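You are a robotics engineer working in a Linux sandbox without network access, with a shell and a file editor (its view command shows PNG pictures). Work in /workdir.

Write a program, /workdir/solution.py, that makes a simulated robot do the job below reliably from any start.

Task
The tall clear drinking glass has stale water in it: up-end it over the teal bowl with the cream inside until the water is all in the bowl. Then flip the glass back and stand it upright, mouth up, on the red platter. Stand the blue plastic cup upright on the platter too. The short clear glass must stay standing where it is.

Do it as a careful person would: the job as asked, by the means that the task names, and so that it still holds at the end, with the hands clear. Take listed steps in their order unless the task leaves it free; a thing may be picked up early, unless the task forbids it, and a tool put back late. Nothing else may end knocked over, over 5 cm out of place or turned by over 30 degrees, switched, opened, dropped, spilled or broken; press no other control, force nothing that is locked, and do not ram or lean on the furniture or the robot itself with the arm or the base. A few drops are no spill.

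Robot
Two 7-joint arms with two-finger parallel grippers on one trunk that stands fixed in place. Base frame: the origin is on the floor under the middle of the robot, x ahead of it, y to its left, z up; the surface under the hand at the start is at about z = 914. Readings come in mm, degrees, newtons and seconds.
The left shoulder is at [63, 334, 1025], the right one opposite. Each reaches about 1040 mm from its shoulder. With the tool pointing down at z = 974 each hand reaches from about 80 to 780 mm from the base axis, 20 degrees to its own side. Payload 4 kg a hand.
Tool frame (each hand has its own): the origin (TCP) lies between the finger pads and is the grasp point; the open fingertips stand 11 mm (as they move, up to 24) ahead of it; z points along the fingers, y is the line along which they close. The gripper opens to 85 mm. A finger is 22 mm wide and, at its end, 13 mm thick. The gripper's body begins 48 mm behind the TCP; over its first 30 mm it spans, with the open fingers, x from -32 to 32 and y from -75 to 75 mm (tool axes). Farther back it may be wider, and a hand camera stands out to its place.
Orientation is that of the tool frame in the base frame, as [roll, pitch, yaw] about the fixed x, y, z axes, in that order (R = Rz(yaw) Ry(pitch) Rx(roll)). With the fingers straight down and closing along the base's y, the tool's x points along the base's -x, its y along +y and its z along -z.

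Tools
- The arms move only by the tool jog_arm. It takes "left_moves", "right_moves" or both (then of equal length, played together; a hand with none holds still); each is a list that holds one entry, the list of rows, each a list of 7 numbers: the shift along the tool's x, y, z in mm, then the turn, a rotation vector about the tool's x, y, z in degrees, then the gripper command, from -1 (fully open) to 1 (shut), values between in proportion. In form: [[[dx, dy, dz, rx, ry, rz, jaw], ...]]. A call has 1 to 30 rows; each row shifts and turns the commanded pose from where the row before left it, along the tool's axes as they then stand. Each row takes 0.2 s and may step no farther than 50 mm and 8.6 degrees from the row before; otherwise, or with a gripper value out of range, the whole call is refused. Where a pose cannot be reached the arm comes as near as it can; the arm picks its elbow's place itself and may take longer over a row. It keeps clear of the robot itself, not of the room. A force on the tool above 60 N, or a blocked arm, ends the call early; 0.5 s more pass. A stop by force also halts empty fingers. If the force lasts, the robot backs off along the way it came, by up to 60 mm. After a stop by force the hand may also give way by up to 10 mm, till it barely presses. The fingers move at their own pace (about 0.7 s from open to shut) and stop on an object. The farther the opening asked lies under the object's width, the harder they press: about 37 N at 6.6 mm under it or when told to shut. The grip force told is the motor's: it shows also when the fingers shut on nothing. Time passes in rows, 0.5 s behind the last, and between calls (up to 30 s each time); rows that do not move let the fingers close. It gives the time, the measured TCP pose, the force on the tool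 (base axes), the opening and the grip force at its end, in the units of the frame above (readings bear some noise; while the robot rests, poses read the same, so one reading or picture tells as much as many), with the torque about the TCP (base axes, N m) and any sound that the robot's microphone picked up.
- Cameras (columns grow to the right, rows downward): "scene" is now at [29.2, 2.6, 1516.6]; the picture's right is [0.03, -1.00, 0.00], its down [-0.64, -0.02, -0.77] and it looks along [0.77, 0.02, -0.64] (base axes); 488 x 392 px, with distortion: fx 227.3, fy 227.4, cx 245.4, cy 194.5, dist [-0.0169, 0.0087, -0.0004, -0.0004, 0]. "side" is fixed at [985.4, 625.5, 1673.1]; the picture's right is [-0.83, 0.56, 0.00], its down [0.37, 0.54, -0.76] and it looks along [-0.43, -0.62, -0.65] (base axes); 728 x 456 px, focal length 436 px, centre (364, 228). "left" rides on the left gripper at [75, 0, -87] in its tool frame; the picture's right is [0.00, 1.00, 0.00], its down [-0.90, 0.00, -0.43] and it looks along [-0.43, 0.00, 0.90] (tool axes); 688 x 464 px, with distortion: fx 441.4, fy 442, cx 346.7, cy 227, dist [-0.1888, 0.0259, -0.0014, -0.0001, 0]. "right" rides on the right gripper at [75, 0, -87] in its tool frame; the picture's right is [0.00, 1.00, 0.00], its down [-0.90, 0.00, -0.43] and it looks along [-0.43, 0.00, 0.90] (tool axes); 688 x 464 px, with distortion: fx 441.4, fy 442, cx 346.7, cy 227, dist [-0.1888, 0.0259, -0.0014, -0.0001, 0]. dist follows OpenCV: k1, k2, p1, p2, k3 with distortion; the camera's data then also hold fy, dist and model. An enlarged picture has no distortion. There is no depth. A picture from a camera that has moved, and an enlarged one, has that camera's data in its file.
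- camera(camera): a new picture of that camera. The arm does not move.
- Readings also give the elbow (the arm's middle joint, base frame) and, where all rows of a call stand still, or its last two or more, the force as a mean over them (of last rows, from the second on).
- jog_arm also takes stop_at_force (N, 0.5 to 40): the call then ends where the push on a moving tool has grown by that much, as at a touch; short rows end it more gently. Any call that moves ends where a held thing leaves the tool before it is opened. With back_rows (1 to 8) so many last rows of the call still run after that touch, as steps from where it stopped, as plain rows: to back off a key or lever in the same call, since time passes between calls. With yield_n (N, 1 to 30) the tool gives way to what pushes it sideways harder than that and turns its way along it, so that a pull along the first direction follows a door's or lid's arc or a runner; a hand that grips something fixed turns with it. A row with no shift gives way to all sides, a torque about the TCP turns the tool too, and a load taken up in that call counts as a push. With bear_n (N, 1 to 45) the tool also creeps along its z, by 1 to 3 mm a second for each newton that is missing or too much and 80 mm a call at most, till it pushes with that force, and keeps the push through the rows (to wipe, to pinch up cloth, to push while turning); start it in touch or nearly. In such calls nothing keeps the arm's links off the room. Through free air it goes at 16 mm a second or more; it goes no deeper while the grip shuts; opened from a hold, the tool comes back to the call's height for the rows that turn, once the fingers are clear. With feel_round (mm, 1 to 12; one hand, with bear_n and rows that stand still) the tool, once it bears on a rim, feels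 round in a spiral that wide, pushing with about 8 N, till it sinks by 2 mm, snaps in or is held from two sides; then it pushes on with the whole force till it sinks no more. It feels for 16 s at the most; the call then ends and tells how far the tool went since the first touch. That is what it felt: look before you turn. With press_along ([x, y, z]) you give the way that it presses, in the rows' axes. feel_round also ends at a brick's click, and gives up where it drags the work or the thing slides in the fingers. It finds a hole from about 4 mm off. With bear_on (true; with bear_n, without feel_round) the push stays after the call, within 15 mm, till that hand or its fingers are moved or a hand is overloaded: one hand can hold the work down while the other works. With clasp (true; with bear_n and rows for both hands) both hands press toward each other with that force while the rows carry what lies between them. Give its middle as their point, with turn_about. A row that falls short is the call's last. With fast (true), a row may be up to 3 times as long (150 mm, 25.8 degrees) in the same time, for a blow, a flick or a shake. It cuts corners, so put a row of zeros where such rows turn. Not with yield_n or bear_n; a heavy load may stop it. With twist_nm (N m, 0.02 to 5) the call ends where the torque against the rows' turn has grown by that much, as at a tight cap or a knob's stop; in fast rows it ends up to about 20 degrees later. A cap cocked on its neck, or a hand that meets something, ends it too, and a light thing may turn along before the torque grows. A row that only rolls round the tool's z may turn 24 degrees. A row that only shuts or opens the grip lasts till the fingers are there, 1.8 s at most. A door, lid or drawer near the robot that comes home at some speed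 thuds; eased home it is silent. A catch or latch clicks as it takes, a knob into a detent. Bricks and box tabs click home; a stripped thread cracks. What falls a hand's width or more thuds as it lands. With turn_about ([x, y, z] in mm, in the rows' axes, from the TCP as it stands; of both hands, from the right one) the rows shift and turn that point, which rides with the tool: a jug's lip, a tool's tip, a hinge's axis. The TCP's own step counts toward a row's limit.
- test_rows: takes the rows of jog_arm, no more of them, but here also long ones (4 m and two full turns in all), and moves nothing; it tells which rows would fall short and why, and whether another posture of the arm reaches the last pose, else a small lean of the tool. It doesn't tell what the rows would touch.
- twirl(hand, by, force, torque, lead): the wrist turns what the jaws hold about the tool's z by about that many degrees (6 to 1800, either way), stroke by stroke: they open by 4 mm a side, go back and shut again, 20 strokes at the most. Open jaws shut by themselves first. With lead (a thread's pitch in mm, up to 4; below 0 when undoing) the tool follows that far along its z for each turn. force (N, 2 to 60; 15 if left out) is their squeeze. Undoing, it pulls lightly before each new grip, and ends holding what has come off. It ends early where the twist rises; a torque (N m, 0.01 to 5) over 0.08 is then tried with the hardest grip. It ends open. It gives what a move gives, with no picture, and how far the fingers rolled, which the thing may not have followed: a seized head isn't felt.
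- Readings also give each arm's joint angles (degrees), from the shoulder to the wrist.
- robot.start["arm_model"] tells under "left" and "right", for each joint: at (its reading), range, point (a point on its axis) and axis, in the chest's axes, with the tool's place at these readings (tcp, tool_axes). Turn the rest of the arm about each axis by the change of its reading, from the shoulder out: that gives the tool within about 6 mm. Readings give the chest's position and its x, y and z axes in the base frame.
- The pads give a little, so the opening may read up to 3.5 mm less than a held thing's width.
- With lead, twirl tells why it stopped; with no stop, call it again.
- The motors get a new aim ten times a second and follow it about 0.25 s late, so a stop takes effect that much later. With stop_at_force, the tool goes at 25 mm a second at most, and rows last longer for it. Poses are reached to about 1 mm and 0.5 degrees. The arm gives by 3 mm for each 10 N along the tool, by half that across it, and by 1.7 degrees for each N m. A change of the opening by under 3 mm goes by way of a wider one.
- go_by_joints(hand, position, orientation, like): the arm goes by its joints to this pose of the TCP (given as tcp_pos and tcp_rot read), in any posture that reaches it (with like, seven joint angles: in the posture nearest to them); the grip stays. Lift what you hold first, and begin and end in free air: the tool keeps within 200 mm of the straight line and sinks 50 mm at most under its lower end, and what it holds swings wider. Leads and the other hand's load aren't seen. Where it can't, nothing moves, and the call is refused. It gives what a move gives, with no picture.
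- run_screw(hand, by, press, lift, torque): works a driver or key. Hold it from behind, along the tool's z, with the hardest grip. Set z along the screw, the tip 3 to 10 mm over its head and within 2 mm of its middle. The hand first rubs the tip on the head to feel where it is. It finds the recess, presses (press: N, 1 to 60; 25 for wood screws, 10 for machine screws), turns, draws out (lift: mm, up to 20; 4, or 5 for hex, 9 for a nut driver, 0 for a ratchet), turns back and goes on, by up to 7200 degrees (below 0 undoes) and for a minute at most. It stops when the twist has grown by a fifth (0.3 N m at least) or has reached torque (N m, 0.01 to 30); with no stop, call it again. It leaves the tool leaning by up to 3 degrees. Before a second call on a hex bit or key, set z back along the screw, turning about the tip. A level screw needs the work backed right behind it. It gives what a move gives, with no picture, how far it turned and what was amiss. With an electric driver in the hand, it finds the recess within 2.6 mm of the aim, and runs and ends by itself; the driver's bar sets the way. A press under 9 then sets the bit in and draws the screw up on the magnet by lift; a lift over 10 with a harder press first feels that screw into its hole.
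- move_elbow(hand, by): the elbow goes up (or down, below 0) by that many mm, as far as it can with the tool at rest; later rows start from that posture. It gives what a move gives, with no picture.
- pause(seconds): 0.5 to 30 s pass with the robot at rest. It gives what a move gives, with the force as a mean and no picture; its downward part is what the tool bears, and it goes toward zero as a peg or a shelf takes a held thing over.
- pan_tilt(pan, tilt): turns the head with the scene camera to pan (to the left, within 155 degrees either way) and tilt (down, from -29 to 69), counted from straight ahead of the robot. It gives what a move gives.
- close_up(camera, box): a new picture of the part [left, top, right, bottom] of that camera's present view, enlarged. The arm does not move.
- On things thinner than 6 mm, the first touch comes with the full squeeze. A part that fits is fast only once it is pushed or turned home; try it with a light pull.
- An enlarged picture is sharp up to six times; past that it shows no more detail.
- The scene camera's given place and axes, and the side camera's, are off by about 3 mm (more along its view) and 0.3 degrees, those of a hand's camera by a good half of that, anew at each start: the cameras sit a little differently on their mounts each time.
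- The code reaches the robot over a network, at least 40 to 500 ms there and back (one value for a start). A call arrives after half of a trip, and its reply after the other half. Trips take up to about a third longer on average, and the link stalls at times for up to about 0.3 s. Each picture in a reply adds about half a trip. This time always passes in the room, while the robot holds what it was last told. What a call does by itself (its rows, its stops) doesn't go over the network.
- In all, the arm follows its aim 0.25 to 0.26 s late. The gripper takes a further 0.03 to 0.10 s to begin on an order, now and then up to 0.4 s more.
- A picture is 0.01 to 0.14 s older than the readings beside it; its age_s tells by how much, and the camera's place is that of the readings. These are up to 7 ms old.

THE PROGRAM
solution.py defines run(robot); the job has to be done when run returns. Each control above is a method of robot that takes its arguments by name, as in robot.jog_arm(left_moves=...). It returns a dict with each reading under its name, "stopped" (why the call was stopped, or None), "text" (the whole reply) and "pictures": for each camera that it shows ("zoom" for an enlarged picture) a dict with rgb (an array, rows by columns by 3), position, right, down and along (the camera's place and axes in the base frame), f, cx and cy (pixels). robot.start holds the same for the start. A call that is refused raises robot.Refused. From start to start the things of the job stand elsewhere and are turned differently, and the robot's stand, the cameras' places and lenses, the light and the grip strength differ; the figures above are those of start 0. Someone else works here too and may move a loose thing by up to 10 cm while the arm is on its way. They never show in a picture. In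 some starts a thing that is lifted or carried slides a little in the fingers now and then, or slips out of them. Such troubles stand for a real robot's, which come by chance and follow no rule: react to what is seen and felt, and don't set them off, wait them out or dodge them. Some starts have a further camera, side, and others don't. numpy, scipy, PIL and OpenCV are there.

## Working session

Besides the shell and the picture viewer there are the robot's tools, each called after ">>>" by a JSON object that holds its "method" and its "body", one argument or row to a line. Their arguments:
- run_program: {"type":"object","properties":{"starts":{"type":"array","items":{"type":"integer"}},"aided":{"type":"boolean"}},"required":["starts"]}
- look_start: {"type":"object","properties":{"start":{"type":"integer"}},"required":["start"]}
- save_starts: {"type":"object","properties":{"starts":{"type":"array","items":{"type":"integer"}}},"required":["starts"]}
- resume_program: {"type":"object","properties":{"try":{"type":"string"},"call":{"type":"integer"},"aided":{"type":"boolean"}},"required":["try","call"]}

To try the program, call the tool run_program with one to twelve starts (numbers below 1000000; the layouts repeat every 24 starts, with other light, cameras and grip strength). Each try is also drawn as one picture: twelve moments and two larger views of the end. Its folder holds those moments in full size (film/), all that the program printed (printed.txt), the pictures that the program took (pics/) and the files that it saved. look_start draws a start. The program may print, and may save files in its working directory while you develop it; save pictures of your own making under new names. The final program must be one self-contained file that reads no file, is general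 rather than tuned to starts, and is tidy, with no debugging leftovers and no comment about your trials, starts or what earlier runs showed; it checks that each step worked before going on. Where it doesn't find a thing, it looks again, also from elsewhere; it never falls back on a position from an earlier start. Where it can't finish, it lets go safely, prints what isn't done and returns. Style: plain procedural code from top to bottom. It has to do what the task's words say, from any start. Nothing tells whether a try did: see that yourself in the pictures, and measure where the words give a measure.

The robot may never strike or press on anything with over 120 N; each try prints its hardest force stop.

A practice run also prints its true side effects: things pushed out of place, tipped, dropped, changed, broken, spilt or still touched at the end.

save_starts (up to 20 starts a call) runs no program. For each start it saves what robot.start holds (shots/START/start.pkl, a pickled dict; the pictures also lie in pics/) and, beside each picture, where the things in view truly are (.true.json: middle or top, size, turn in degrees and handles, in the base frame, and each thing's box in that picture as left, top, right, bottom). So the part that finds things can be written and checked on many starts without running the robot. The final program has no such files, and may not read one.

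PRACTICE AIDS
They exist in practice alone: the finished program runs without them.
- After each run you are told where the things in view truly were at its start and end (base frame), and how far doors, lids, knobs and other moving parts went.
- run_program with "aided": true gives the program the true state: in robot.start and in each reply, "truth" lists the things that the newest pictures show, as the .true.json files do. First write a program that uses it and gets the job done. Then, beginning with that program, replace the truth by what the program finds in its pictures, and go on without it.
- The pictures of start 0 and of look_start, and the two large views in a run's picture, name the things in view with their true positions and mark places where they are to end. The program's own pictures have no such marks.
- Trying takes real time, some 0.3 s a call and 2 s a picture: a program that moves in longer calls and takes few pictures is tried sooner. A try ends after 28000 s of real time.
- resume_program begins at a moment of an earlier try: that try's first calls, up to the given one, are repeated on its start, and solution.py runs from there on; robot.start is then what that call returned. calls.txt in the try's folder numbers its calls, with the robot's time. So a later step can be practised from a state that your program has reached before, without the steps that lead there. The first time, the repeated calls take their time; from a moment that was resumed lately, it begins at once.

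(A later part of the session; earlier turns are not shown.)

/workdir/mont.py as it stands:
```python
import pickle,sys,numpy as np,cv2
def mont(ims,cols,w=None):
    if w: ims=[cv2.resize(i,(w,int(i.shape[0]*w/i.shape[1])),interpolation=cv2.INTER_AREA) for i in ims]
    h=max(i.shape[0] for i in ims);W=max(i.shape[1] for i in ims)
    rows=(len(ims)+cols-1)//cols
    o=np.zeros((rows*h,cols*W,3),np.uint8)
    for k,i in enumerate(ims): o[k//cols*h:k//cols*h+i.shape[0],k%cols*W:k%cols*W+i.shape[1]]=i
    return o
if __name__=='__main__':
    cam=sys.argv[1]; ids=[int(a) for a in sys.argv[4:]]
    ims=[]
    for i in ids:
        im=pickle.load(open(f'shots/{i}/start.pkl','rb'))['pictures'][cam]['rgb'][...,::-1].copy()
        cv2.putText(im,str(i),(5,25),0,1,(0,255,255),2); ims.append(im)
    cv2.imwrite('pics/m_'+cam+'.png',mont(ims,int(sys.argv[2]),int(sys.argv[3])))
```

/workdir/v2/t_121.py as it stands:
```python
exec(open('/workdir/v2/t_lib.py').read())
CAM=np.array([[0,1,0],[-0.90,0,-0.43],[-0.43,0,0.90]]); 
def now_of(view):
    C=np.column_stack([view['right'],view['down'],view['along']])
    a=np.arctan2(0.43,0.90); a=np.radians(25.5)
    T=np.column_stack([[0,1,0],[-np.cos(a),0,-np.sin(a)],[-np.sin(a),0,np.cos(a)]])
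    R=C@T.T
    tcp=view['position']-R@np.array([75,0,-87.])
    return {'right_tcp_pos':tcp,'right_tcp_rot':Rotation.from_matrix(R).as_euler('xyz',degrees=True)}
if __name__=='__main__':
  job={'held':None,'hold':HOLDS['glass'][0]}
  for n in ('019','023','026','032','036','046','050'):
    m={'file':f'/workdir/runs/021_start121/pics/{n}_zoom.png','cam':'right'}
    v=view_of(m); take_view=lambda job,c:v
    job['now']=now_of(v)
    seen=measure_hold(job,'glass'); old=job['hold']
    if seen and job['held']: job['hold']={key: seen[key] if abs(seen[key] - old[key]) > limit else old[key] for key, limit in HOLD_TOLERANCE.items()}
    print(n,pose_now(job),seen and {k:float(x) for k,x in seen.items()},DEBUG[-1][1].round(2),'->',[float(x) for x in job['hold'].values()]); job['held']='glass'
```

```bash
cd /workdir; cat solution.py | sed -n 1,340p
```

```text
"""Empty the tall glass into the bowl, then stand it and the blue cup on the platter.

The right hand does the work. The left hand and the head watch it with their cameras.
Lengths are in mm and angles in degrees, in the base frame. A pose is
[x, y, z, heading, pitch, roll]: the TCP, the way the fingers point (pitch counts
downward) and the turn about them, with the hand's camera on top at roll 0.
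"""
import itertools

import cv2
import numpy as np
from scipy.spatial.transform import Rotation, Slerp

COUNTER = 914.0
TRAVEL_HEIGHT = COUNTER + 205
WORK_MIDDLE, WORK_REACH = np.array([620.0, -50.0, COUNTER]), 390.0
NUDGE_REACH = 125.0
ATTEMPTS = 12

# Radius at the foot, radius at the rim and height of each thing.
SHAPE = {
    "platter": (100.0, 165.0, 35.5),
    "bowl": (35.0, 68.5, 58.5),
    "cup": (28.5, 36.0, 100.0),
    "glass": (28.0, 32.5, 120.0),
    "short glass": (30.0, 35.0, 85.5),
}
PLATTER_OVAL, PLATTER_FLOOR = 0.885, COUNTER + 6
LOOKS_LIKE = {"glass": "short glass", "short glass": "glass"}

# Hue, its tolerance, least saturation and least value (OpenCV's scales), and the share of the wall that shows it.
COLOUR = {
    "platter": (1, 7, 140, 70, 0.4),
    "bowl": (86, 16, 80, 16, 0.2),
    "cup": (110, 11, 105, 22, 0.8),
}

# A hold: the TCP's height over the thing's foot, how far its axis lies ahead of the TCP,
# and the hand's pitch at which it is upright. The first hold of each thing leaves most room for a slide.
HOLDS = {"glass": [{"height": 64.0, "ahead": 6.0, "pitch": 22.0}, {"height": 75.0, "ahead": 5.0, "pitch": 24.0},
                   {"height": 86.0, "ahead": 4.0, "pitch": 27.0}],
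         "cup": [{"height": 77.0, "ahead": 4.0, "pitch": 32.0}, {"height": 82.0, "ahead": 4.0, "pitch": 42.0}]}
HOLD_TOLERANCE = {"height": 7.0, "ahead": 7.5, "pitch": 7.0}
OPEN, SHUT = -1.0, 1.0

# The hand and wrist as balls [x, y, z, radius] in the tool frame.
WRIST_BACK = 309.0
HAND = np.array(
    [(0, s * y, z, r) for s in (1, -1)
     for y, z, r in ((48, 2, 14), (52, -22, 17), (61, -42, 17), (57, -78, 18), (20, -72, 27))]
    + [(-42, 0, -100, 24), (79, 0, -97, 23), (56, 25, -157, 27), (56, -25, -157, 27)]
    + [(0, 0, z, 43) for z in (-125, -160, -195, -230, -265)] + [(0, 0, -WRIST_BACK, 65)], float)
SHOULDER, ARM_FOLDED, ARM_STRETCHED, TRUNK_ROOM = np.array([63.0, -334.0, 1025.0]), 240.0, 728.0, 270.0

# The wall cupboard and the wall lie beyond these corners, counted toward the wall, along it and upward.
WALL_AXES = Rotation.from_euler("z", -45, degrees=True).as_matrix()
KEEP_OUT = ((525.0, 60.0, COUNTER + 490), (845.0, -20.0, 0.0))

# Where the hands wait and watch, and the arms' postures there.
STATION = np.array([370.0, -320, 1190, 45, 24, 0])
PAST_CUPBOARD = np.array([300.0, -250, 1190, 45, 50, -60])
LOOKOUTS = np.array([[400.0, 350, 1215, -55, 20, 0], [500, 410, 1260, -68, 28, 0], [340, 290, 1240, -42, 24, 0]])
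POSTURE = {"left": [70, -60, 58, 112, 0, 52, 53], "right": [-60, -9, 0, 123, -62, 93, 117]}


class Setback(Exception):
    """A step went wrong."""


class NoWay(Setback):
    """The next step can't be planned as things stand."""


# ---------------------------------------------------------------- poses

def axes_of(poses):
    """Tool axes (as columns) of one pose or of an array of poses."""
    h, p, r = np.moveaxis(np.radians(np.asarray(poses, float)[..., 3:]), -1, 0)
    z = np.stack([np.cos(h) * np.cos(p), np.sin(h) * np.cos(p), -np.sin(p)], -1)
    up = np.stack([np.cos(h) * np.sin(p), np.sin(h) * np.sin(p), np.cos(p)], -1)
    x = up * np.cos(r)[..., None] + np.cross(z, up) * np.sin(r)[..., None]
    return np.stack([x, np.cross(z, x), z], -1)


def tool(job):
    """Measured TCP and tool axes of the right hand."""
    return (np.array(job["now"]["right_tcp_pos"], float),
            Rotation.from_euler("xyz", job["now"]["right_tcp_rot"], degrees=True).as_matrix())


def pose_now(job):
    """Measured pose of the right hand."""
    tcp, axes = tool(job)
    heading, pitch = np.arctan2(axes[1, 2], axes[0, 2]), -np.arcsin(axes[2, 2])
    return np.array([*tcp, *np.degrees([heading, pitch, np.arctan2(-axes[2, 1], axes[2, 0])])])


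def shifted(pose, back=0.0, up=0.0):
    """The pose drawn back (level, against its heading) and raised."""
    h = np.radians(pose[3])
    return pose + [-back * np.cos(h), -back * np.sin(h), up, 0, 0, 0]


def at_height(pose, z):
    return shifted(pose, up=z - pose[2])


def apart(a, b):
    """Level distance between places."""
    return np.linalg.norm(a[..., :2] - b[..., :2], axis=-1)


# ---------------------------------------------------------------- seeing

def project(view, points):
    """Pixel places of points, as complex numbers."""
    ray = points - view["position"]
    depth = np.maximum(ray @ view["along"], 1)
    return view["cx"] + 1j * view["cy"] + view["f"] * (ray @ view["right"] + 1j * (ray @ view["down"])) / depth


def sample(image, pixels):
    """Values of the image at these pixels, zero outside it."""
    rows = np.clip(pixels.imag + 1.5, 0, image.shape[0] + 1).astype(int)
    columns = np.clip(pixels.real + 1.5, 0, image.shape[1] + 1).astype(int)
    return np.pad(image, 1)[rows, columns]


def take_view(job, camera):
    """A sharp picture without distortion, a mask for each coloured thing, and the camera's error per mm of range."""
    whole = job["robot"].start["pictures"][camera]
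    height, width = whole["rgb"].shape[:2]
    box = [0.04 * width, 0.02 * height, 0.96 * width, 0.98 * height]
    if camera == "scene":
        ring = WORK_REACH * np.exp(1j * np.radians(np.arange(0, 360, 30)))
        pixels = project(whole, WORK_MIDDLE + [(p.real, p.imag, 50) for p in ring])
        box = np.clip([pixels.real.min(), pixels.imag.min(), pixels.real.max(), pixels.imag.max()],
                      0, [width, height] * 2)
    view = job["robot"].close_up(camera=camera, box=[int(edge) for edge in box])["pictures"]["zoom"]
    hue, saturation, value = cv2.split(cv2.cvtColor(cv2.blur(view["rgb"], (3, 3)), cv2.COLOR_RGB2HSV))
    masks = {name: (np.abs((hue.astype(int) - aim + 90) % 180 - 90) <= span) & (saturation > pale) & (value > dark)
             for name, (aim, span, pale, dark, _) in COLOUR.items()}
    return {**view, "masks": masks, "error": 0.02 if camera == "scene" else 0.011}


def edge_field(view, name, distance):
    """Edges at the scale of the thing's outline: strength up to 1, at twice the angle of their normal."""
    blur = max(0.7, SHAPE[name][1] / 34 * view["f"] / distance)
    image = cv2.GaussianBlur(16 * np.sqrt(view["rgb"].astype(np.float32)), (0, 0), blur)
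    slope = (cv2.Sobel(image, -1, 1, 0) + 1j * cv2.Sobel(image, -1, 0, 1)) * (blur / 8)
    edges = (slope ** 2).mean(2) / ((np.abs(slope) ** 2).mean(2) + 4)
    if name not in COLOUR:
        edges *= cv2.GaussianBlur(view["masks"]["cup"].astype(np.float32), (0, 0), 2 * blur) < 0.1
    return cv2.GaussianBlur(edges.real, (0, 0), blur) + 1j * cv2.GaussianBlur(edges.imag, (0, 0), blur)


def on_wall(name, feet, angles, shares, turn=0.0):
    """Points on the wall of the thing standing at each foot, by angle round it and share of its height."""
    foot, rim, height = SHAPE[name]
    oval = PLATTER_OVAL if name == "platter" else 1.0
    angles, shares = np.broadcast_arrays(angles - turn, shares)
    level = (foot + (rim - foot) * shares) * (np.cos(angles) + 1j * oval * np.sin(angles)) * np.exp(1j * turn)
    return feet[:, None] + np.stack([level.real, level.imag, height * shares], -1).astype(np.float32)


def along_edges(view, edges, lines):
    """How well each line of points lies along edges of the picture, up to 1."""
    pixels = project(view, lines)
    way = np.diff(pixels) ** 2
    return -(sample(edges, (pixels[:, 1:] + pixels[:, :-1]) / 2) * way.conj() / (np.abs(way) + 1e-6)).real.mean(1)


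def match(view, edges, name, feet):
    """How well the picture shows the thing standing upright at each foot, up to 1."""
    foot, rim, height = SHAPE[name]
    round_it = np.linspace(0, 2 * np.pi, 33)
    score = np.ones(len(feet))
    if name in COLOUR:
        wall = project(view, on_wall(name, feet, round_it[:-1:2], np.tile([0.55, 0.8], 8)))
        score = np.minimum(1, sample(view["masks"][name], wall).mean(1) / COLOUR[name][4])
    likely = score > 0.3
    feet = feet[likely]
    turns = np.radians(np.arange(0, 180, 15)) if name == "platter" else [0.0]
    fit = np.max([along_edges(view, edges, on_wall(name, feet, round_it, 1.0, turn)) for turn in turns], 0)
    if height > rim:
        eye = view["position"] - feet
        facing = np.arctan2(eye[:, 1:2], eye[:, :1])
        flank = np.arccos(np.clip((foot + (rim - foot) * eye[:, 2] / height) / np.hypot(*eye[:, :2].T), -1, 1))
        sides = [on_wall(name, feet, facing + way * flank[:, None], np.linspace(0.05, 0.9, 7)) for way in (1, -1)]
        fit = 0.6 * fit + 0.2 * sum(along_edges(view, edges, side) for side in sides)
    score[likely] *= fit
    return score * likely


def feet_round(job, name, middle, reach, step):
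    """A square grid of places where the thing could stand."""
    ticks = np.arange(-reach, reach + step / 2, step)
    x, y = np.meshgrid(middle[0] + ticks, middle[1] + ticks)
    feet = np.column_stack([x.ravel(), y.ravel(), np.full(x.size, COUNTER)])
    if name in HOLDS and "platter" in job["at"]:
        feet[apart(feet, job["at"]["platter"]) < SHAPE["platter"][0] + 15, 2] = PLATTER_FLOOR
    return feet


def locate(job, name, views):
    """Where the views agree that the thing stands, and how far off that may be. None for both if it isn't seen."""
    middle, reach = (job["at"][name], NUDGE_REACH) if name in job["at"] else (WORK_MIDDLE, WORK_REACH)
    top, step = np.array([0, 0, SHAPE[name][2]]), SHAPE[name][1] / (15 if name in job["at"] else 11)
    feet = feet_round(job, name, middle, reach, step)
    sightings, support = [], np.zeros(len(feet))
    for view in views:
        distance = np.linalg.norm(middle + top - view["position"])
        edges = edge_field(view, name, distance)
        score = match(view, edges, name, feet)
        span = 2 * round(view["error"] * distance / step) + 1
        widened = cv2.dilate(score.reshape(round(len(feet) ** 0.5), -1), np.ones((span, span))).ravel()
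        support += np.maximum(0.9 * widened + 0.1 * score - 0.25, 0)
        sightings.append((view, edges, score))
    if LOOKS_LIKE.get(name) in job["at"]:
        support *= apart(feet, job["at"][LOOKS_LIKE[name]]) > 100
    best = feet[support.argmax()]
    if support.max() < 0.12 + 0.08 * len(views):
        return None, None
    places, weights = [], []
    for view, edges, score in sightings:
        score = score * (apart(feet, best) < 18 + step)
        if score.max() > 0.4:
            close = feet_round(job, name, feet[score.argmax()], step, step / 5)
            places.append(close[match(view, edges, name, close).argmax()])
            error = np.hypot(view["error"] * np.linalg.norm(places[-1] + top - view["position"]), step / 2)
            weights.append(min(1, 4 * (score.max() - 0.39)) / error ** 2)
    return (np.average(places, 0, weights), sum(weights) ** -0.5) if places else (None, None)


def measure_hold(job, name):
    """How the thing sits between the fingers and how far it is off their middle. None if it isn't seen there."""
    view, (tcp, axes), usual = take_view(job, "right"), tool(job), job["hold"]
    edges, play = edge_field(view, name, 200), 3.0 if job["held"] else 7.5
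    feet = np.array(list(itertools.product(np.arange(-9, 20, 1.5), np.arange(-play, play + 1, 1.5),
                                           -np.arange(SHAPE[name][2] + 16, 28, -2))))
    rims, floors = (on_wall(name, feet, np.linspace(0, 2 * np.pi, 25), share) for share in (1.0, 0.04))
    fits = []
    for pitch in usual["pitch"] + np.arange(-15, 16, 3):
        turn = axes_of([0, 0, 0, 0, pitch, 0]) @ axes.T
        level = {**view, **{key: turn @ view[key] for key in ("right", "down", "along")},
                 "position": turn @ (view["position"] - tcp)}
        rim = along_edges(level, edges, rims)
        likely = np.argsort(-rim)[:200]
        score = rim[likely] + 0.4 * along_edges(level, edges, floors[likely])
        best = likely[score.argmax()]
        fits.append((score.max() - 0.01 * abs(pitch - usual["pitch"]), rim[best], pitch, *feet[best]))
    _, clearness, pitch, ahead, aside, depth = max(fits)
    return {"height": -depth, "ahead": ahead, "pitch": pitch, "aside": aside} if clearness > 0.45 else None


# ---------------------------------------------------------------- moving

def rows_through(job, poses, step=None, turn=None):
    """Rows from the present pose through the given ones: one for each, or short ones that ease in and out."""
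    tcp, axes = tool(job)
    places = np.vstack([tcp, np.array(poses)[:, :3]])
    turns = Rotation.from_matrix([axes, *axes_of(poses)])
    if step:
        lengths = np.maximum(np.linalg.norm(np.diff(places, axis=0), axis=1) / step,
                             np.degrees((turns[:-1].inv() * turns[1:]).magnitude()) / turn) + 1e-3
        marks = np.cumsum([0, *lengths])
        count = int(np.ceil(marks[-1])) + 2
        paces = np.cumsum([0, *np.minimum(np.minimum(np.arange(1, count + 1), np.arange(count, 0, -1)), 2.5)])
        times = paces / paces[-1] * marks[-1]
        places = np.column_stack([np.interp(times, marks, column) for column in places.T])
        turns = Slerp(marks, turns)(times)
    back = turns[:-1].inv()
    return np.column_stack([back.apply(np.diff(places, axis=0)), (back * turns[1:]).as_rotvec(degrees=True),
                            np.full(len(places) - 1, job["jaw"])])


def jog(job, rows, **options):
    """Play the rows. Gives why they were stopped, or None."""
    for part in np.array_split(rows, int(np.ceil(len(rows) / 30))):
        job["now"] = job["robot"].jog_arm(right_moves=[part.tolist()], **options)
        if job["now"]["stopped"]:
            break
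    return job["now"]["stopped"]


def move(job, poses, step=25.0, turn=5.0):
    """Move the right hand through the poses and check that it got there."""
    stopped = jog(job, rows_through(job, poses, step, turn))
    rest = rows_through(job, poses[-1:])[0]
    if stopped or np.linalg.norm(rest[:3]) > 6 or np.linalg.norm(rest[3:6]) > 3:
        raise Setback(stopped or "the hand fell short of its aim")


def in_reach(job, poses):
    """Whether the arm can follow these poses from where it is."""
    return "every row is in reach" in job["robot"].test_rows(right_moves=[rows_through(job, poses).tolist()])["text"]


def set_jaw(job, jaw):
    job["jaw"] = jaw
    jog(job, np.array([[0, 0, 0, 0, 0, 0, jaw]] * 3))


def is_gripping(job):
    """Whether the fingers are shut on something as wide as a glass or cup."""
    return job["jaw"] == SHUT and 50 < job["now"]["right_opening"] < 79


def swing(job, hand, pose, posture):
    """Take an empty hand by its joints to a pose in free air."""
    angles = Rotation.from_matrix(axes_of(pose)).as_euler("xyz", degrees=True)
    job["now"] = job["robot"].go_by_joints(hand=hand, position=pose[:3].tolist(), orientation=angles.tolist(),
                                           like=[float(angle) for angle in posture])
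    if job["now"]["stopped"]:
        raise Setback(job["now"]["stopped"])


# ---------------------------------------------------------------- planning

def held_points(job):
    """Three rings on the held thing, in the tool frame. The first lies below its foot, as room for a slide."""
    hold = job["hold"]
    foot = np.array([[hold["ahead"], 0, -hold["height"]]])
    rings = on_wall(job["held"], foot, np.radians(np.arange(0, 360, 45)), np.array([[-0.2], [0.4], [1.0]]))
    return rings @ axes_of([0, 0, 0, 0, hold["pitch"], 0])


def clearance(job, poses, without=()):
    """Least gap at each pose between the hand, with what it holds, and the room and the other things."""
    axes = np.swapaxes(axes_of(poses), -1, -2)
    balls = poses[..., None, :3] + HAND[:, :3] @ axes
    gaps = [balls[..., 2] - COUNTER - HAND[:, 3]]
    gaps += [np.linalg.norm(np.maximum(corner - balls @ WALL_AXES, 0), axis=-1) - HAND[:, 3] for corner in KEEP_OUT]
    for name, at in job["at"].items():
        parts = [(balls, HAND[:, 3])] if name not in without else []
        if job["held"] and name != "platter":
            parts.append((poses[..., None, :3] + held_points(job).reshape(-1, 3) @ axes, 3))
        for points, radius in parts:
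            foot, rim, height = SHAPE[name]
            off, top = apart(points, at), at[2] + height
```

```bash
cd /workdir; cat solution.py | sed -n 341,700p
```

```text
            if name == "platter":
                top = np.interp(off + radius, PLATTER_OVAL * np.array([foot, rim]), [PLATTER_FLOOR, top])
            gaps.append(np.hypot(np.maximum(off - rim, 0), np.maximum(points[..., 2] - top, 0)) - radius)
    return np.concatenate(gaps, -1).min(-1)


def filled_in(job, paths):
    """Poses at close intervals along each path, from where the hand is."""
    starts = np.concatenate([np.broadcast_to(pose_now(job), paths[:, :1].shape), paths[:, :-1]], 1)
    share = np.linspace(0.2, 1, 5)[:, None]
    return (starts[:, :, None] * (1 - share) + paths[:, :, None] * share).reshape(len(paths), -1, 6)


def choose(job, paths, merit, without=()):
    """The best of the paths that keeps clear of everything and that the arm can follow."""
    paths = np.array(paths)
    poses = filled_in(job, paths)
    gap = clearance(job, poses, without).min(1)
    wrist = paths[..., :3] - WRIST_BACK * axes_of(paths)[..., 2]
    arm = wrist - SHOULDER
    span = np.linalg.norm(arm, axis=-1)
    bend = np.abs(paths[..., 3] - np.degrees(np.arctan2(arm[..., 1], arm[..., 0])) - 70).max(1)
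    score = (merit + np.minimum(gap, 28) - np.maximum(0.03 * bend, 0.5 * bend - 18)
             - 0.2 * np.abs(span - np.clip(span, ARM_FOLDED + 30, ARM_STRETCHED - 68)).max(1))
    cramped = (span < ARM_FOLDED) | (np.hypot(wrist[..., 0], wrist[..., 1]) < TRUNK_ROOM)
    score[(gap < 5) | (cramped | (span > ARM_STRETCHED)).any(1)] = -np.inf
    for _ in range(10):
        best = score.argmax()
        if np.isinf(score[best]):
            break
        if in_reach(job, paths[best]):
            return paths[best]
        score -= 12 * (np.abs(paths[:, -1, 3] - paths[best, -1, 3]) < 10)
        score[best] = -np.inf
    raise NoWay("no clear way is in reach")


def carry_height(job):
    """TCP height at which the held thing passes over those that stand on the counter."""
    tallest = max(SHAPE[name][2] for name, at in job["at"].items() if at[2] < COUNTER + 3)
    return COUNTER + tallest + 34 + job["hold"]["height"]


def grip_pose(hold, foot, heading):
    """Pose of the hand that so holds a thing standing at this foot."""
    return shifted(np.array([*foot, heading, hold["pitch"], 0]), hold["ahead"], hold["height"])


def way_out(grip):
    """The poses that lead from a grip along the fingers off the thing, and then up over everything."""
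    pitch = np.radians(max(grip[4], 0))
    near = shifted(grip, 58 * np.cos(pitch), 58 * np.sin(pitch))
    return [near, at_height(near, max(TRAVEL_HEIGHT, near[2]))]


def plan_grip(job, name):
    """Poses over the thing, near it, at the grip and lifted."""
    headings = np.arange(-30, 111, 5)
    grips = [grip_pose(hold, job["at"][name], heading) for hold in HOLDS[name] for heading in headings]
    paths = [[*way_out(grip)[::-1], grip, at_height(grip, TRAVEL_HEIGHT)] for grip in grips]
    return choose(job, paths, np.repeat(-14.0 * np.arange(len(HOLDS[name])), len(headings)), without=[name])


def mouth_way(job, axes):
    """The way that the held thing's mouth faces at these tool axes."""
    return axes @ axes_of([0, 0, 0, 0, job["hold"]["pitch"], 0])[2]


def plan_pour(job, name):
    """Poses that up-end the glass, low over the bowl and with its lip over the bowl's middle."""
    bowl, pitch, rings = job["at"][name], job["hold"]["pitch"], held_points(job)
    if not (46 < job["hold"]["height"] < SHAPE["glass"][2] - 22 and 8 < pitch < 40):
        raise NoWay("the glass has slid too far in the fingers to be up-ended")
    rolls = np.array([0, 30, 52, 70, 90, 105, 120, 135, 150, 165, 178.0])
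    headings = np.arange(-15, 98, 7.5)
    paths = np.zeros((len(headings), len(rolls), 6))
    paths[..., 3] = headings[:, None]
    paths[..., 4] = np.interp(rolls, [105, 178], [pitch, 14 - pitch])
    paths[..., 5] = np.copysign(rolls, job["now"]["right_joint angles"][6])
    axes = axes_of(paths)
    mouth, along = axes @ rings[2].mean(0), mouth_way(job, axes)
    downhill = along * along[..., 2:] - [0, 0, 1]
    downhill[:, 0] = downhill[:, 1]
    downhill /= np.linalg.norm(downhill, axis=-1, keepdims=True)
    lip = mouth + SHAPE["glass"][1] * downhill * np.interp(rolls, [120, 165], [1, 0])[:, None]
    paths[..., :2] = bowl[:2] - lip[..., :2] - 14 * along[..., :2]
    paths[..., 2] = bowl[2] + SHAPE[name][2] + 21 - (axes[..., 2, :] @ rings.reshape(-1, 3).T).min(-1)
    for _ in range(30):
        paths[..., 2] += 5 * (clearance(job, paths) < 16)
    paths[:, 0, 2] = np.maximum(paths[:, 0, 2], carry_height(job))
    fall = (paths[..., 2] + lip[..., 2])[:, 3:6].max(1) - bowl[2]
    return choose(job, paths, -0.5 * fall)


def set_down_paths(job, spots):
    """For each spot and heading: poses over the spot, on it, drawn back from it and up again.

    A thing that has turned in the fingers may lean a little, so that the wrist stays up. It rights itself.
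    """
    hold = {**job["hold"], "pitch": np.clip(20, job["hold"]["pitch"], job["hold"]["pitch"] + 9)}
    grips = [grip_pose(hold, spot, heading) for spot in spots for heading in np.arange(-15, 98, 7.5)]
    return [[at_height(grip, carry_height(job)), grip, *way_out(grip)] for grip in grips]


def plan_on_platter(job, name):
    """Way to a spot on the platter's flat floor: the glass away from the cup's side, the cup opposite the glass."""
    ring = 50 * np.exp(1j * np.radians(np.arange(0, 360, 20)))
    spots = np.array([[*job["at"][name][:2], PLATTER_FLOOR]]) + [(p.real, p.imag, 0) for p in ring]
    other = "cup" if job["held"] == "glass" else "glass"
    room = apart(spots, job["at"].get(other, STATION))
    paths = set_down_paths(job, spots)
    return choose(job, paths, np.repeat(0.4 * room, len(paths) // len(spots)))


def plan_put_back(job):
    """Way to the place where the held thing stood, or to a free one near it, away from the counter's edge."""
    steps = np.array(list(itertools.product((0, 45, 90), (-45, 0, 45), (0,)))) @ WALL_AXES.T
    paths = set_down_paths(job, job["came from"] + steps)
    return choose(job, paths, np.repeat(-0.2 * np.linalg.norm(steps, axis=1), len(paths) // len(steps)))


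# ---------------------------------------------------------------- the job's steps

def look(job, needed):
    """Bring the things' places up to date. Search all over, and from elsewhere, for needed ones that don't show.

    Gives the needed ones that weren't found.
    """
    for attempt in range(len(LOOKOUTS) + 1):
        if attempt > 1:
            job["lookout"] = (job["lookout"] + 1) % len(LOOKOUTS)
            swing(job, "left", LOOKOUTS[job["lookout"]], POSTURE["left"])
        views = [take_view(job, camera) for camera in ("scene", "left", "right")[:2 if job["held"] else 3]]
        for name in SHAPE:
            place, error = locate(job, name, views) if name != job["held"] else (None, None)
            if place is None:
                if name in needed:
                    job["at"].pop(name, None)
            elif name not in job["at"] or error < 4 or apart(place, job["at"][name]) > 1.5 * error:
                job["at"][name] = place
        missing = [name for name in needed if name not in job["at"]]
        if not missing:
            break
    return missing


def stayed(job, *names):
    """Look again. Gives whether these things are still where they were."""
    before = {name: job["at"][name] for name in names}
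    missing = look(job, names)
    if missing:
        raise Setback(f"the {missing[0]} is out of sight")
    return all(apart(job["at"][name], at) < 11 + SHAPE[name][1] / 30 for name, at in before.items())


def check_hold(job):
    """See how the held thing sits in the fingers now; if unclear, take it to hang by its rim. Gives whether it slid."""
    name, old = job["held"], job["hold"]
    if not is_gripping(job):
        raise Setback(f"the {name} has slipped out")
    seen = measure_hold(job, name) or {**old, "height": SHAPE[name][2] + 10}
    job["hold"] = {key: seen[key] if abs(seen[key] - old[key]) > limit else old[key]
                   for key, limit in HOLD_TOLERANCE.items()}
    return job["hold"] != old


def come_over(job, plan, *names):
    """Go to the first pose of a plan about these things, and plan anew until the plan still fits there."""
    for _ in range(4):
        path = plan(job, *names)
        move(job, path[:1])
        slid = job["held"] and check_hold(job)
        if stayed(job, *names) and not slid and clearance(job, filled_in(job, path[None]), names).min() > 2:
            return path
    raise Setback("things keep shifting")


def pick_up(job, name):
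    """Grip the thing from the side and lift it."""
    heading, pitch = come_over(job, plan_grip, name)[0, 3:5]
    job["hold"] = hold = next(hold for hold in HOLDS[name] if hold["pitch"] == pitch)
    move(job, way_out(grip_pose(hold, job["at"][name], heading))[:1])
    place, _ = locate(job, name, [take_view(job, "right")])
    if place is None or apart(place, job["at"][name]) > 8:
        raise Setback(f"the {name} is no longer in front of the fingers")
    grip = grip_pose(hold, place, heading)
    move(job, [way_out(grip)[0], grip], step=12)
    seen = measure_hold(job, name)
    if seen is None or abs(seen["aside"]) > 7 or abs(seen["ahead"] - hold["ahead"]) > 11:
        raise Setback(f"the {name} is not between the fingers")
    set_jaw(job, SHUT)
    if not is_gripping(job):
        set_jaw(job, OPEN)
        raise Setback(f"the fingers missed the {name}")
    del job["at"][name]
    job["held"], job["came from"] = name, place
    move(job, [at_height(grip, carry_height(job))], step=8)
    check_hold(job)


def pour(job):
    """Up-end the glass over the bowl, let it drain, see that it hangs mouth down and turn it back."""
    path = come_over(job, plan_pour, "bowl")
    move(job, path[1:3])
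    if check_hold(job) or not stayed(job, "bowl"):
        raise Setback("the glass or the bowl shifted before the pour")
    move(job, path[3:7], turn=2.2)
    move(job, path[7:])
    job["now"] = job["robot"].pause(seconds=3)
    height = job["hold"]["height"]
    check_hold(job)
    job["poured"] = bool(mouth_way(job, tool(job)[1])[2] < -0.8)
    move(job, [shifted(pose, up=15 + abs(job["hold"]["height"] - height)) for pose in path[::-1]], turn=6.5)
    check_hold(job)
    if not job["poured"]:
        raise Setback("the glass did not come to hang mouth down")
    if not stayed(job, "bowl"):
        print("The bowl was moved during the pour, so some water may have missed it.")


def set_down(job, plan, *onto):
    """Lower the held thing by this plan until it stands, let go, draw back and see that it stays up."""
    name, grip = job["held"], come_over(job, plan, *onto)[1]
    move(job, [shifted(grip, up=42)], step=15)
    if not stayed(job, *onto):
        raise Setback(f"the place for the {name} has been moved")
    touched = jog(job, rows_through(job, [shifted(grip, up=-24)], 3, 5), stop_at_force=4)
    if not (touched and is_gripping(job)) or pose_now(job)[2] > grip[2] + 14:
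        raise Setback(f"the {name} found no footing")
    set_jaw(job, OPEN)
    job["held"], job["at"][name] = None, shifted(grip, -job["hold"]["ahead"], -job["hold"]["height"])[:3]
    move(job, way_out(pose_now(job)), step=14)
    if not stayed(job, name):
        raise Setback(f"the {name} is not where it was put down")


def put_back(job):
    """Stand whatever the hand holds back on the counter."""
    if job["held"]:
        set_down(job, plan_put_back)


def regroup(job):
    """Take the right hand up, upright and back to its station, with whatever it still holds."""
    if not is_gripping(job):
        job["held"] = None
    pose = pose_now(job)
    if pose[4] > 70:
        swing(job, "left", LOOKOUTS[0], POSTURE["left"])
        swing(job, "right", PAST_CUPBOARD, job["now"]["right_joint angles"])
        swing(job, "right", STATION, POSTURE["right"])
        return
    if job["jaw"] == OPEN and pose[2] < TRAVEL_HEIGHT - 20:
        pose = way_out(pose)[0]
    height = max(pose[2], carry_height(job) if job["held"] else TRAVEL_HEIGHT)
    pitch = job["hold"]["pitch"] if job["held"] else STATION[4]
    up = at_height(pose, height)
    upright, home = np.array([*up[:4], pitch, 0]), np.array([*STATION[:4], pitch, 0])
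    move(job, [pose, up, (up + upright) / 2, upright])
    if in_reach(job, [at_height(home, height), home]):
        move(job, [at_height(home, height), home])
    elif not job["held"]:
        swing(job, "right", home, POSTURE["right"])
    if not job["held"] and job["jaw"] == SHUT:
        set_jaw(job, OPEN)


def left_to_do(job):
    """The things that don't yet stand on the platter as they should, in the order of the task."""
    placed = [name for name in HOLDS if name in job["at"] and "platter" in job["at"]
              and apart(job["at"][name], job["at"]["platter"]) < 85]
    return [name for name in HOLDS if name not in placed or (name == "glass" and not job["poured"])]


def errand(job, name):
    """Bring the thing to the platter, the glass by way of the bowl. Put it back for a new grip if this one won't do."""
    if not job["held"]:
        pick_up(job, name)
    try:
        if not job["poured"]:
            pour(job)
        set_down(job, plan_on_platter, "platter")
    except NoWay:
        put_back(job)
        raise


def run(robot):
    job = {"robot": robot, "now": robot.start, "at": {}, "held": None, "hold": None, "came from": None,
           "jaw": OPEN, "lookout": 0, "poured": False}
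    for _ in range(ATTEMPTS):
        try:
            regroup(job)
            missing = look(job, [name for name in SHAPE if name != job["held"]])
            if missing:
                print("Not seen standing:", ", ".join(missing))
            if set(missing) - {"short glass"}:
                break
            if not left_to_do(job):
                print("Done: the water is in the bowl, and the glass and the cup stand on the platter.")
                return
            errand(job, job["held"] or left_to_do(job)[0])
        except (Setback, robot.Refused) as trouble:
            print("Setback:", trouble)
    for step in (regroup, put_back, put_back, regroup):
        try:
            step(job)
        except (Setback, robot.Refused) as trouble:
            print("Setback:", trouble)
    undone = ["pour the water into the bowl"] * (not job["poured"])
    undone += [f"stand the {name} on the platter" for name in left_to_do(job)]
    print("Not done:", "; ".join(undone) or "the last look at the result")
```

```bash
cd /workdir; ls runs | tail -40; cat v2/t_317.py; cat mm.py; cat st.sh; cat v2/z_dev.py
```

```text
024_start211
025_start212
025_start213
025_start214
025_start215
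025_start216
025_start217
025_start218
025_start219
025_start220
025_start221
025_start222
025_start223
026_start208
026_start220
027_start300
027_start301
027_start302
027_start303
027_start304
027_start305
027_start306
027_start307
027_start308
027_start309
027_start310
027_start311
028_start305
029_start312
029_start313
029_start314
029_start315
029_start316
029_start317
029_start318
029_start319
029_start320
029_start321
029_start322
029_start323
exec(open('/workdir/v2/t_121.py').read().split("if __name__")[0])
import json,subprocess
d=sys.argv[1]; job={'held':'glass','hold':HOLDS['glass'][0]}; fs=[]
for f in sorted(glob.glob(d+'/pics/*_zoom.png'))[7:62]:
    p=json.load(open(f.replace('.png','.json')))['position']
    if p[2]>1450 or p[1]>300: continue
    v=view_of({'file':f,'cam':'right'}); take_view=lambda j,c:v; job['now']=now_of(v)
    r=measure_hold(job,'glass'); print(f[-12:-9],pose_now(job).round(),r and [float(x) for x in r.values()],DEBUG[-1][1].round(2)); fs.append(f)
subprocess.run(['python','mm.py','4','360']+fs[-12:])
import sys,cv2,os
from mont import mont
# mm.py cols width files...
ims=[]
for f in sys.argv[3:]:
    im=cv2.imread(f); 
    w=int(sys.argv[2]); im=cv2.resize(im,(w,int(im.shape[0]*w/im.shape[1])),interpolation=cv2.INTER_AREA if w<im.shape[1] else cv2.INTER_CUBIC)
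    t=f.replace('runs/','').replace('/pics/',' ').replace('/film/',' ').replace('.png','')
    cv2.putText(im,t,(3,14),0,0.45,(0,255,255),1); ims.append(im)
cv2.imwrite('/workdir/pics/mm.png',mont(ims,int(sys.argv[1])))
#!/bin/bash
# usage: st.sh RUN  -> short digest
for d in $(ls -d runs/$1_start* | sort -t t -k3 -n); do echo "== $d $(tail -1 $d/log.txt | cut -c1-40)"; grep -E ">>> Setback|MOVED|SLID|BAD|TEST|REFUSED|hold None|stopped" $d/log.txt | grep -v "changed by as much" | sed 's/^ *//; s/q \[[^]]*\]//' | cut -c1-${2:-130} | head -${3:-14}; done


# ================================================================ development logging
import sys, pickle, time
np.set_printoptions(precision=1, suppress=True, linewidth=220)
DEBUG=[]; META=[]; TR={}; JOB={}
NAMES={'water glass':'glass','plastic cup':'cup','short glass':'short glass','soup bowl':'bowl','red platter':'platter'}
LOG=open('log.txt','w',buffering=1)
def say(*a): print(*a,file=LOG)
def note(r):
    job=JOB.get('job')
    for t in r.get('truth',[]):
        if t['name'] not in NAMES:
            continue
        n=NAMES[t['name']]; old=TR.get(n); TR[n]=t
        if job and n==job['held']:
            if 'right_tcp_pos' in r:
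                p,R=tool({'now':r}); loc=R.T@(t['centre']-p); last=JOB.get('loc')
                if last is None or np.linalg.norm(loc-last)>3: say('      HELD' if last is None else '      SLID',n,loc,'tilt',t.get('tilt'),'z',t['foot_top_z'][0]); JOB['loc']=loc
        elif old and (np.linalg.norm(np.array(old['centre'])-t['centre'])>2.5 or abs(old.get('tilt',0)-t.get('tilt',0))>2): say('      MOVED',n,old['centre'],'->',t['centre'],'tilt',t.get('tilt'))
    if job and not job['held']: JOB['loc']=None
class Spy:
    def __init__(s,r): s.r=r; s.start=r.start; s.Refused=r.Refused; s.n=0; note(r.start)
    def __getattr__(s,k):
        def call(**kw):
            f=sys._getframe(1); names=[]
            while f and f.f_code.co_name!='_run' and f.f_code.co_name!='run':
                if 'job' in f.f_locals: JOB['job']=f.f_locals['job']
                names.append(f.f_code.co_name); f=f.f_back
            who='<'.join(n for n in names if n not in('jog','move','take_view','<listcomp>','errand','choose') and not n.startswith('w_'))
            s.n+=1
            try: r=getattr(s.r,k)(**kw)
            except Exception as e: say(s.n,who,k,'REFUSED',e); raise
            if k=='test_rows':
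                if 'every row' not in r['text']: say(s.n,who,'TEST',r['text'][22:130])
            elif k=='close_up':
                note(r); META.append(dict(tag=who,cam=kw['camera'],zoom=True,now={a:b for a,b in JOB['job']['now'].items() if a not in('pictures','text','arm_model','truth')},truth=dict(TR),held=JOB['job']['held'],hold=JOB['job']['hold'],at=dict(JOB['job']['at'])))
                pickle.dump((META,None),open('meta.pkl','wb'))
            else:
                extra=[l[:150] for l in r['text'].split('\n') if not l.startswith(('t:','left_','right_','chest','head','stops so','hardest')) and 'joints allow' not in l and l.strip()]
                say(s.n,f"{r['t']:.0f}s",who,pose_now({'now':r}).round().astype(int),'q',np.round(r['right_joint angles']).astype(int),f"F{np.linalg.norm(r['right_contact_force']):.0f} o{r['right_opening']:.1f} g{r['right_grip_force']:.0f}",'e',np.round(r['right_elbow']).astype(int),*extra); note(r)
            return r
        return call
_locate,_hold,_run,_print=locate,measure_hold,run,print
def w_locate(job,name,views):
    r0=_locate(job,name,views); r=None if r0[0] is None else r0; d=DEBUG[-1]; t=TR.get(name)
    e=apart(r[0],np.array(t['centre'])) if r and t else 0
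    if r is None or len(views)==1 or e>max(6,1.5*r[1]) or d[1]<0.45 or d[2]>0.75*d[1]:
        say('      see',name,'NONE' if r is None else f'{r[0][:2]} err {e:.1f} said {r[1]:.1f}',f'support {d[1]:.2f} second {d[2]:.2f}',np.round(d[3],2).tolist(),'BAD' if r and e>max(8,2*r[1]) else '')
    return r0
def w_hold(job,name):
    r=_hold(job,name); say('      hold',r and {k:float(v) for k,v in r.items()},f'{DEBUG[-1][1]:.2f}'); return r
locate,measure_hold=w_locate,w_hold
def print(*a,**k):
    _print(*a,**k)
    if not k: _print('>>>',*a,file=LOG)
def run(robot): _run(Spy(robot))
```

View /workdir/pics/mm.png

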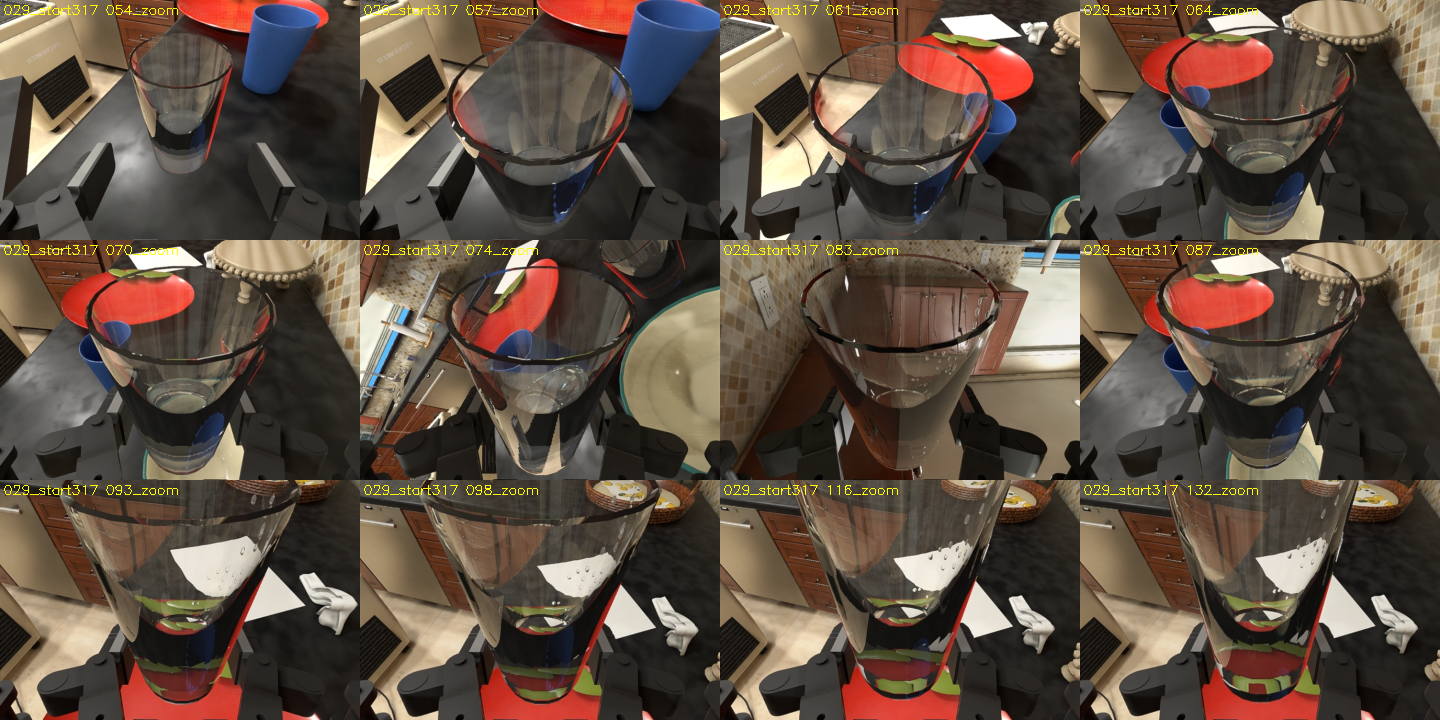

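```bash
cd /workdir; cat runs/029_start317/printed.txt; ls runs/029_start317; sed -n 50,140p runs/029_start317/calls.txt | cut -c1-170
```

```text
Setback: the glass has slid too far in the fingers to be up-ended
Setback: the glass found no footing
Setback: the glass found no footing
Setback: the glass found no footing
Setback: the glass found no footing
Setback: the glass found no footing
Setback: the glass found no footing
Setback: the glass found no footing
Setback: the hand fell short of its aim
Setback: the glass found no footing
Setback: the glass found no footing
Setback: the glass found no footing
Setback: the glass found no footing
Setback: the glass found no footing
Not done: stand the glass on the platter; stand the cup on the platter
calls.txt
film
film.png
pics
printed.txt
solution.py
50 69.6 s close_up
51 70.0 s test_rows
52 72.5 s jog_arm
53 72.6 s close_up
54 72.9 s close_up
55 73.0 s close_up
56 73.9 s test_rows
57 75.1 s jog_arm
58 75.2 s close_up
59 75.5 s close_up
60 75.6 s close_up
61 79.3 s jog_arm
62 79.4 s close_up
63 79.7 s close_up
64 79.8 s close_up
65 84.4 s jog_arm
66 88.3 s jog_arm
67 91.9 s jog_arm
68 95.5 s pause
69 95.6 s close_up
70 99.7 s jog_arm
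71 103.2 s jog_arm
72 103.3 s close_up
73 103.6 s close_up
74 104.0 s close_up
75 104.8 s test_rows
76 109.7 s jog_arm
77 109.8 s close_up
78 110.0 s close_up
79 110.2 s close_up
80 110.9 s test_rows
81 112.7 s jog_arm
82 112.7 s close_up
83 113.0 s close_up
84 113.1 s close_up
85 116.0 s jog_arm
86 116.1 s close_up
87 116.2 s close_up
88 122.2 s jog_arm
89 124.6 s jog_arm
90 124.7 s test_rows
91 131.0 s jog_arm
92 131.1 s close_up
93 131.2 s close_up
94 131.9 s test_rows
95 138.5 s jog_arm
96 138.5 s close_up
97 138.8 s close_up
98 138.9 s close_up
99 141.7 s jog_arm
100 141.8 s close_up
101 141.9 s close_up
102 147.8 s jog_arm
103 150.2 s jog_arm
104 150.3 s test_rows
105 156.7 s jog_arm
106 156.8 s close_up
107 156.9 s close_up
108 157.6 s test_rows
109 164.2 s jog_arm
110 164.3 s close_up
111 164.6 s close_up
112 164.7 s close_up
113 167.5 s jog_arm
114 167.6 s close_up
115 167.7 s close_up
116 173.7 s jog_arm
117 176.3 s jog_arm
118 176.3 s test_rows
119 182.7 s jog_arm
120 182.8 s close_up
121 182.9 s close_up
122 183.7 s test_rows
123 190.1 s jog_arm
124 190.2 s close_up
125 190.6 s close_up
126 190.7 s close_up
127 193.5 s jog_arm
128 193.5 s close_up
129 193.7 s close_up
130 199.7 s jog_arm
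131 202.1 s jog_arm
132 202.1 s test_rows
133 208.5 s jog_arm
134 208.6 s close_up
135 208.7 s close_up
136 209.4 s test_rows
137 216.6 s jog_arm
138 216.6 s close_up
139 216.9 s close_up
140 217.1 s close_up
```

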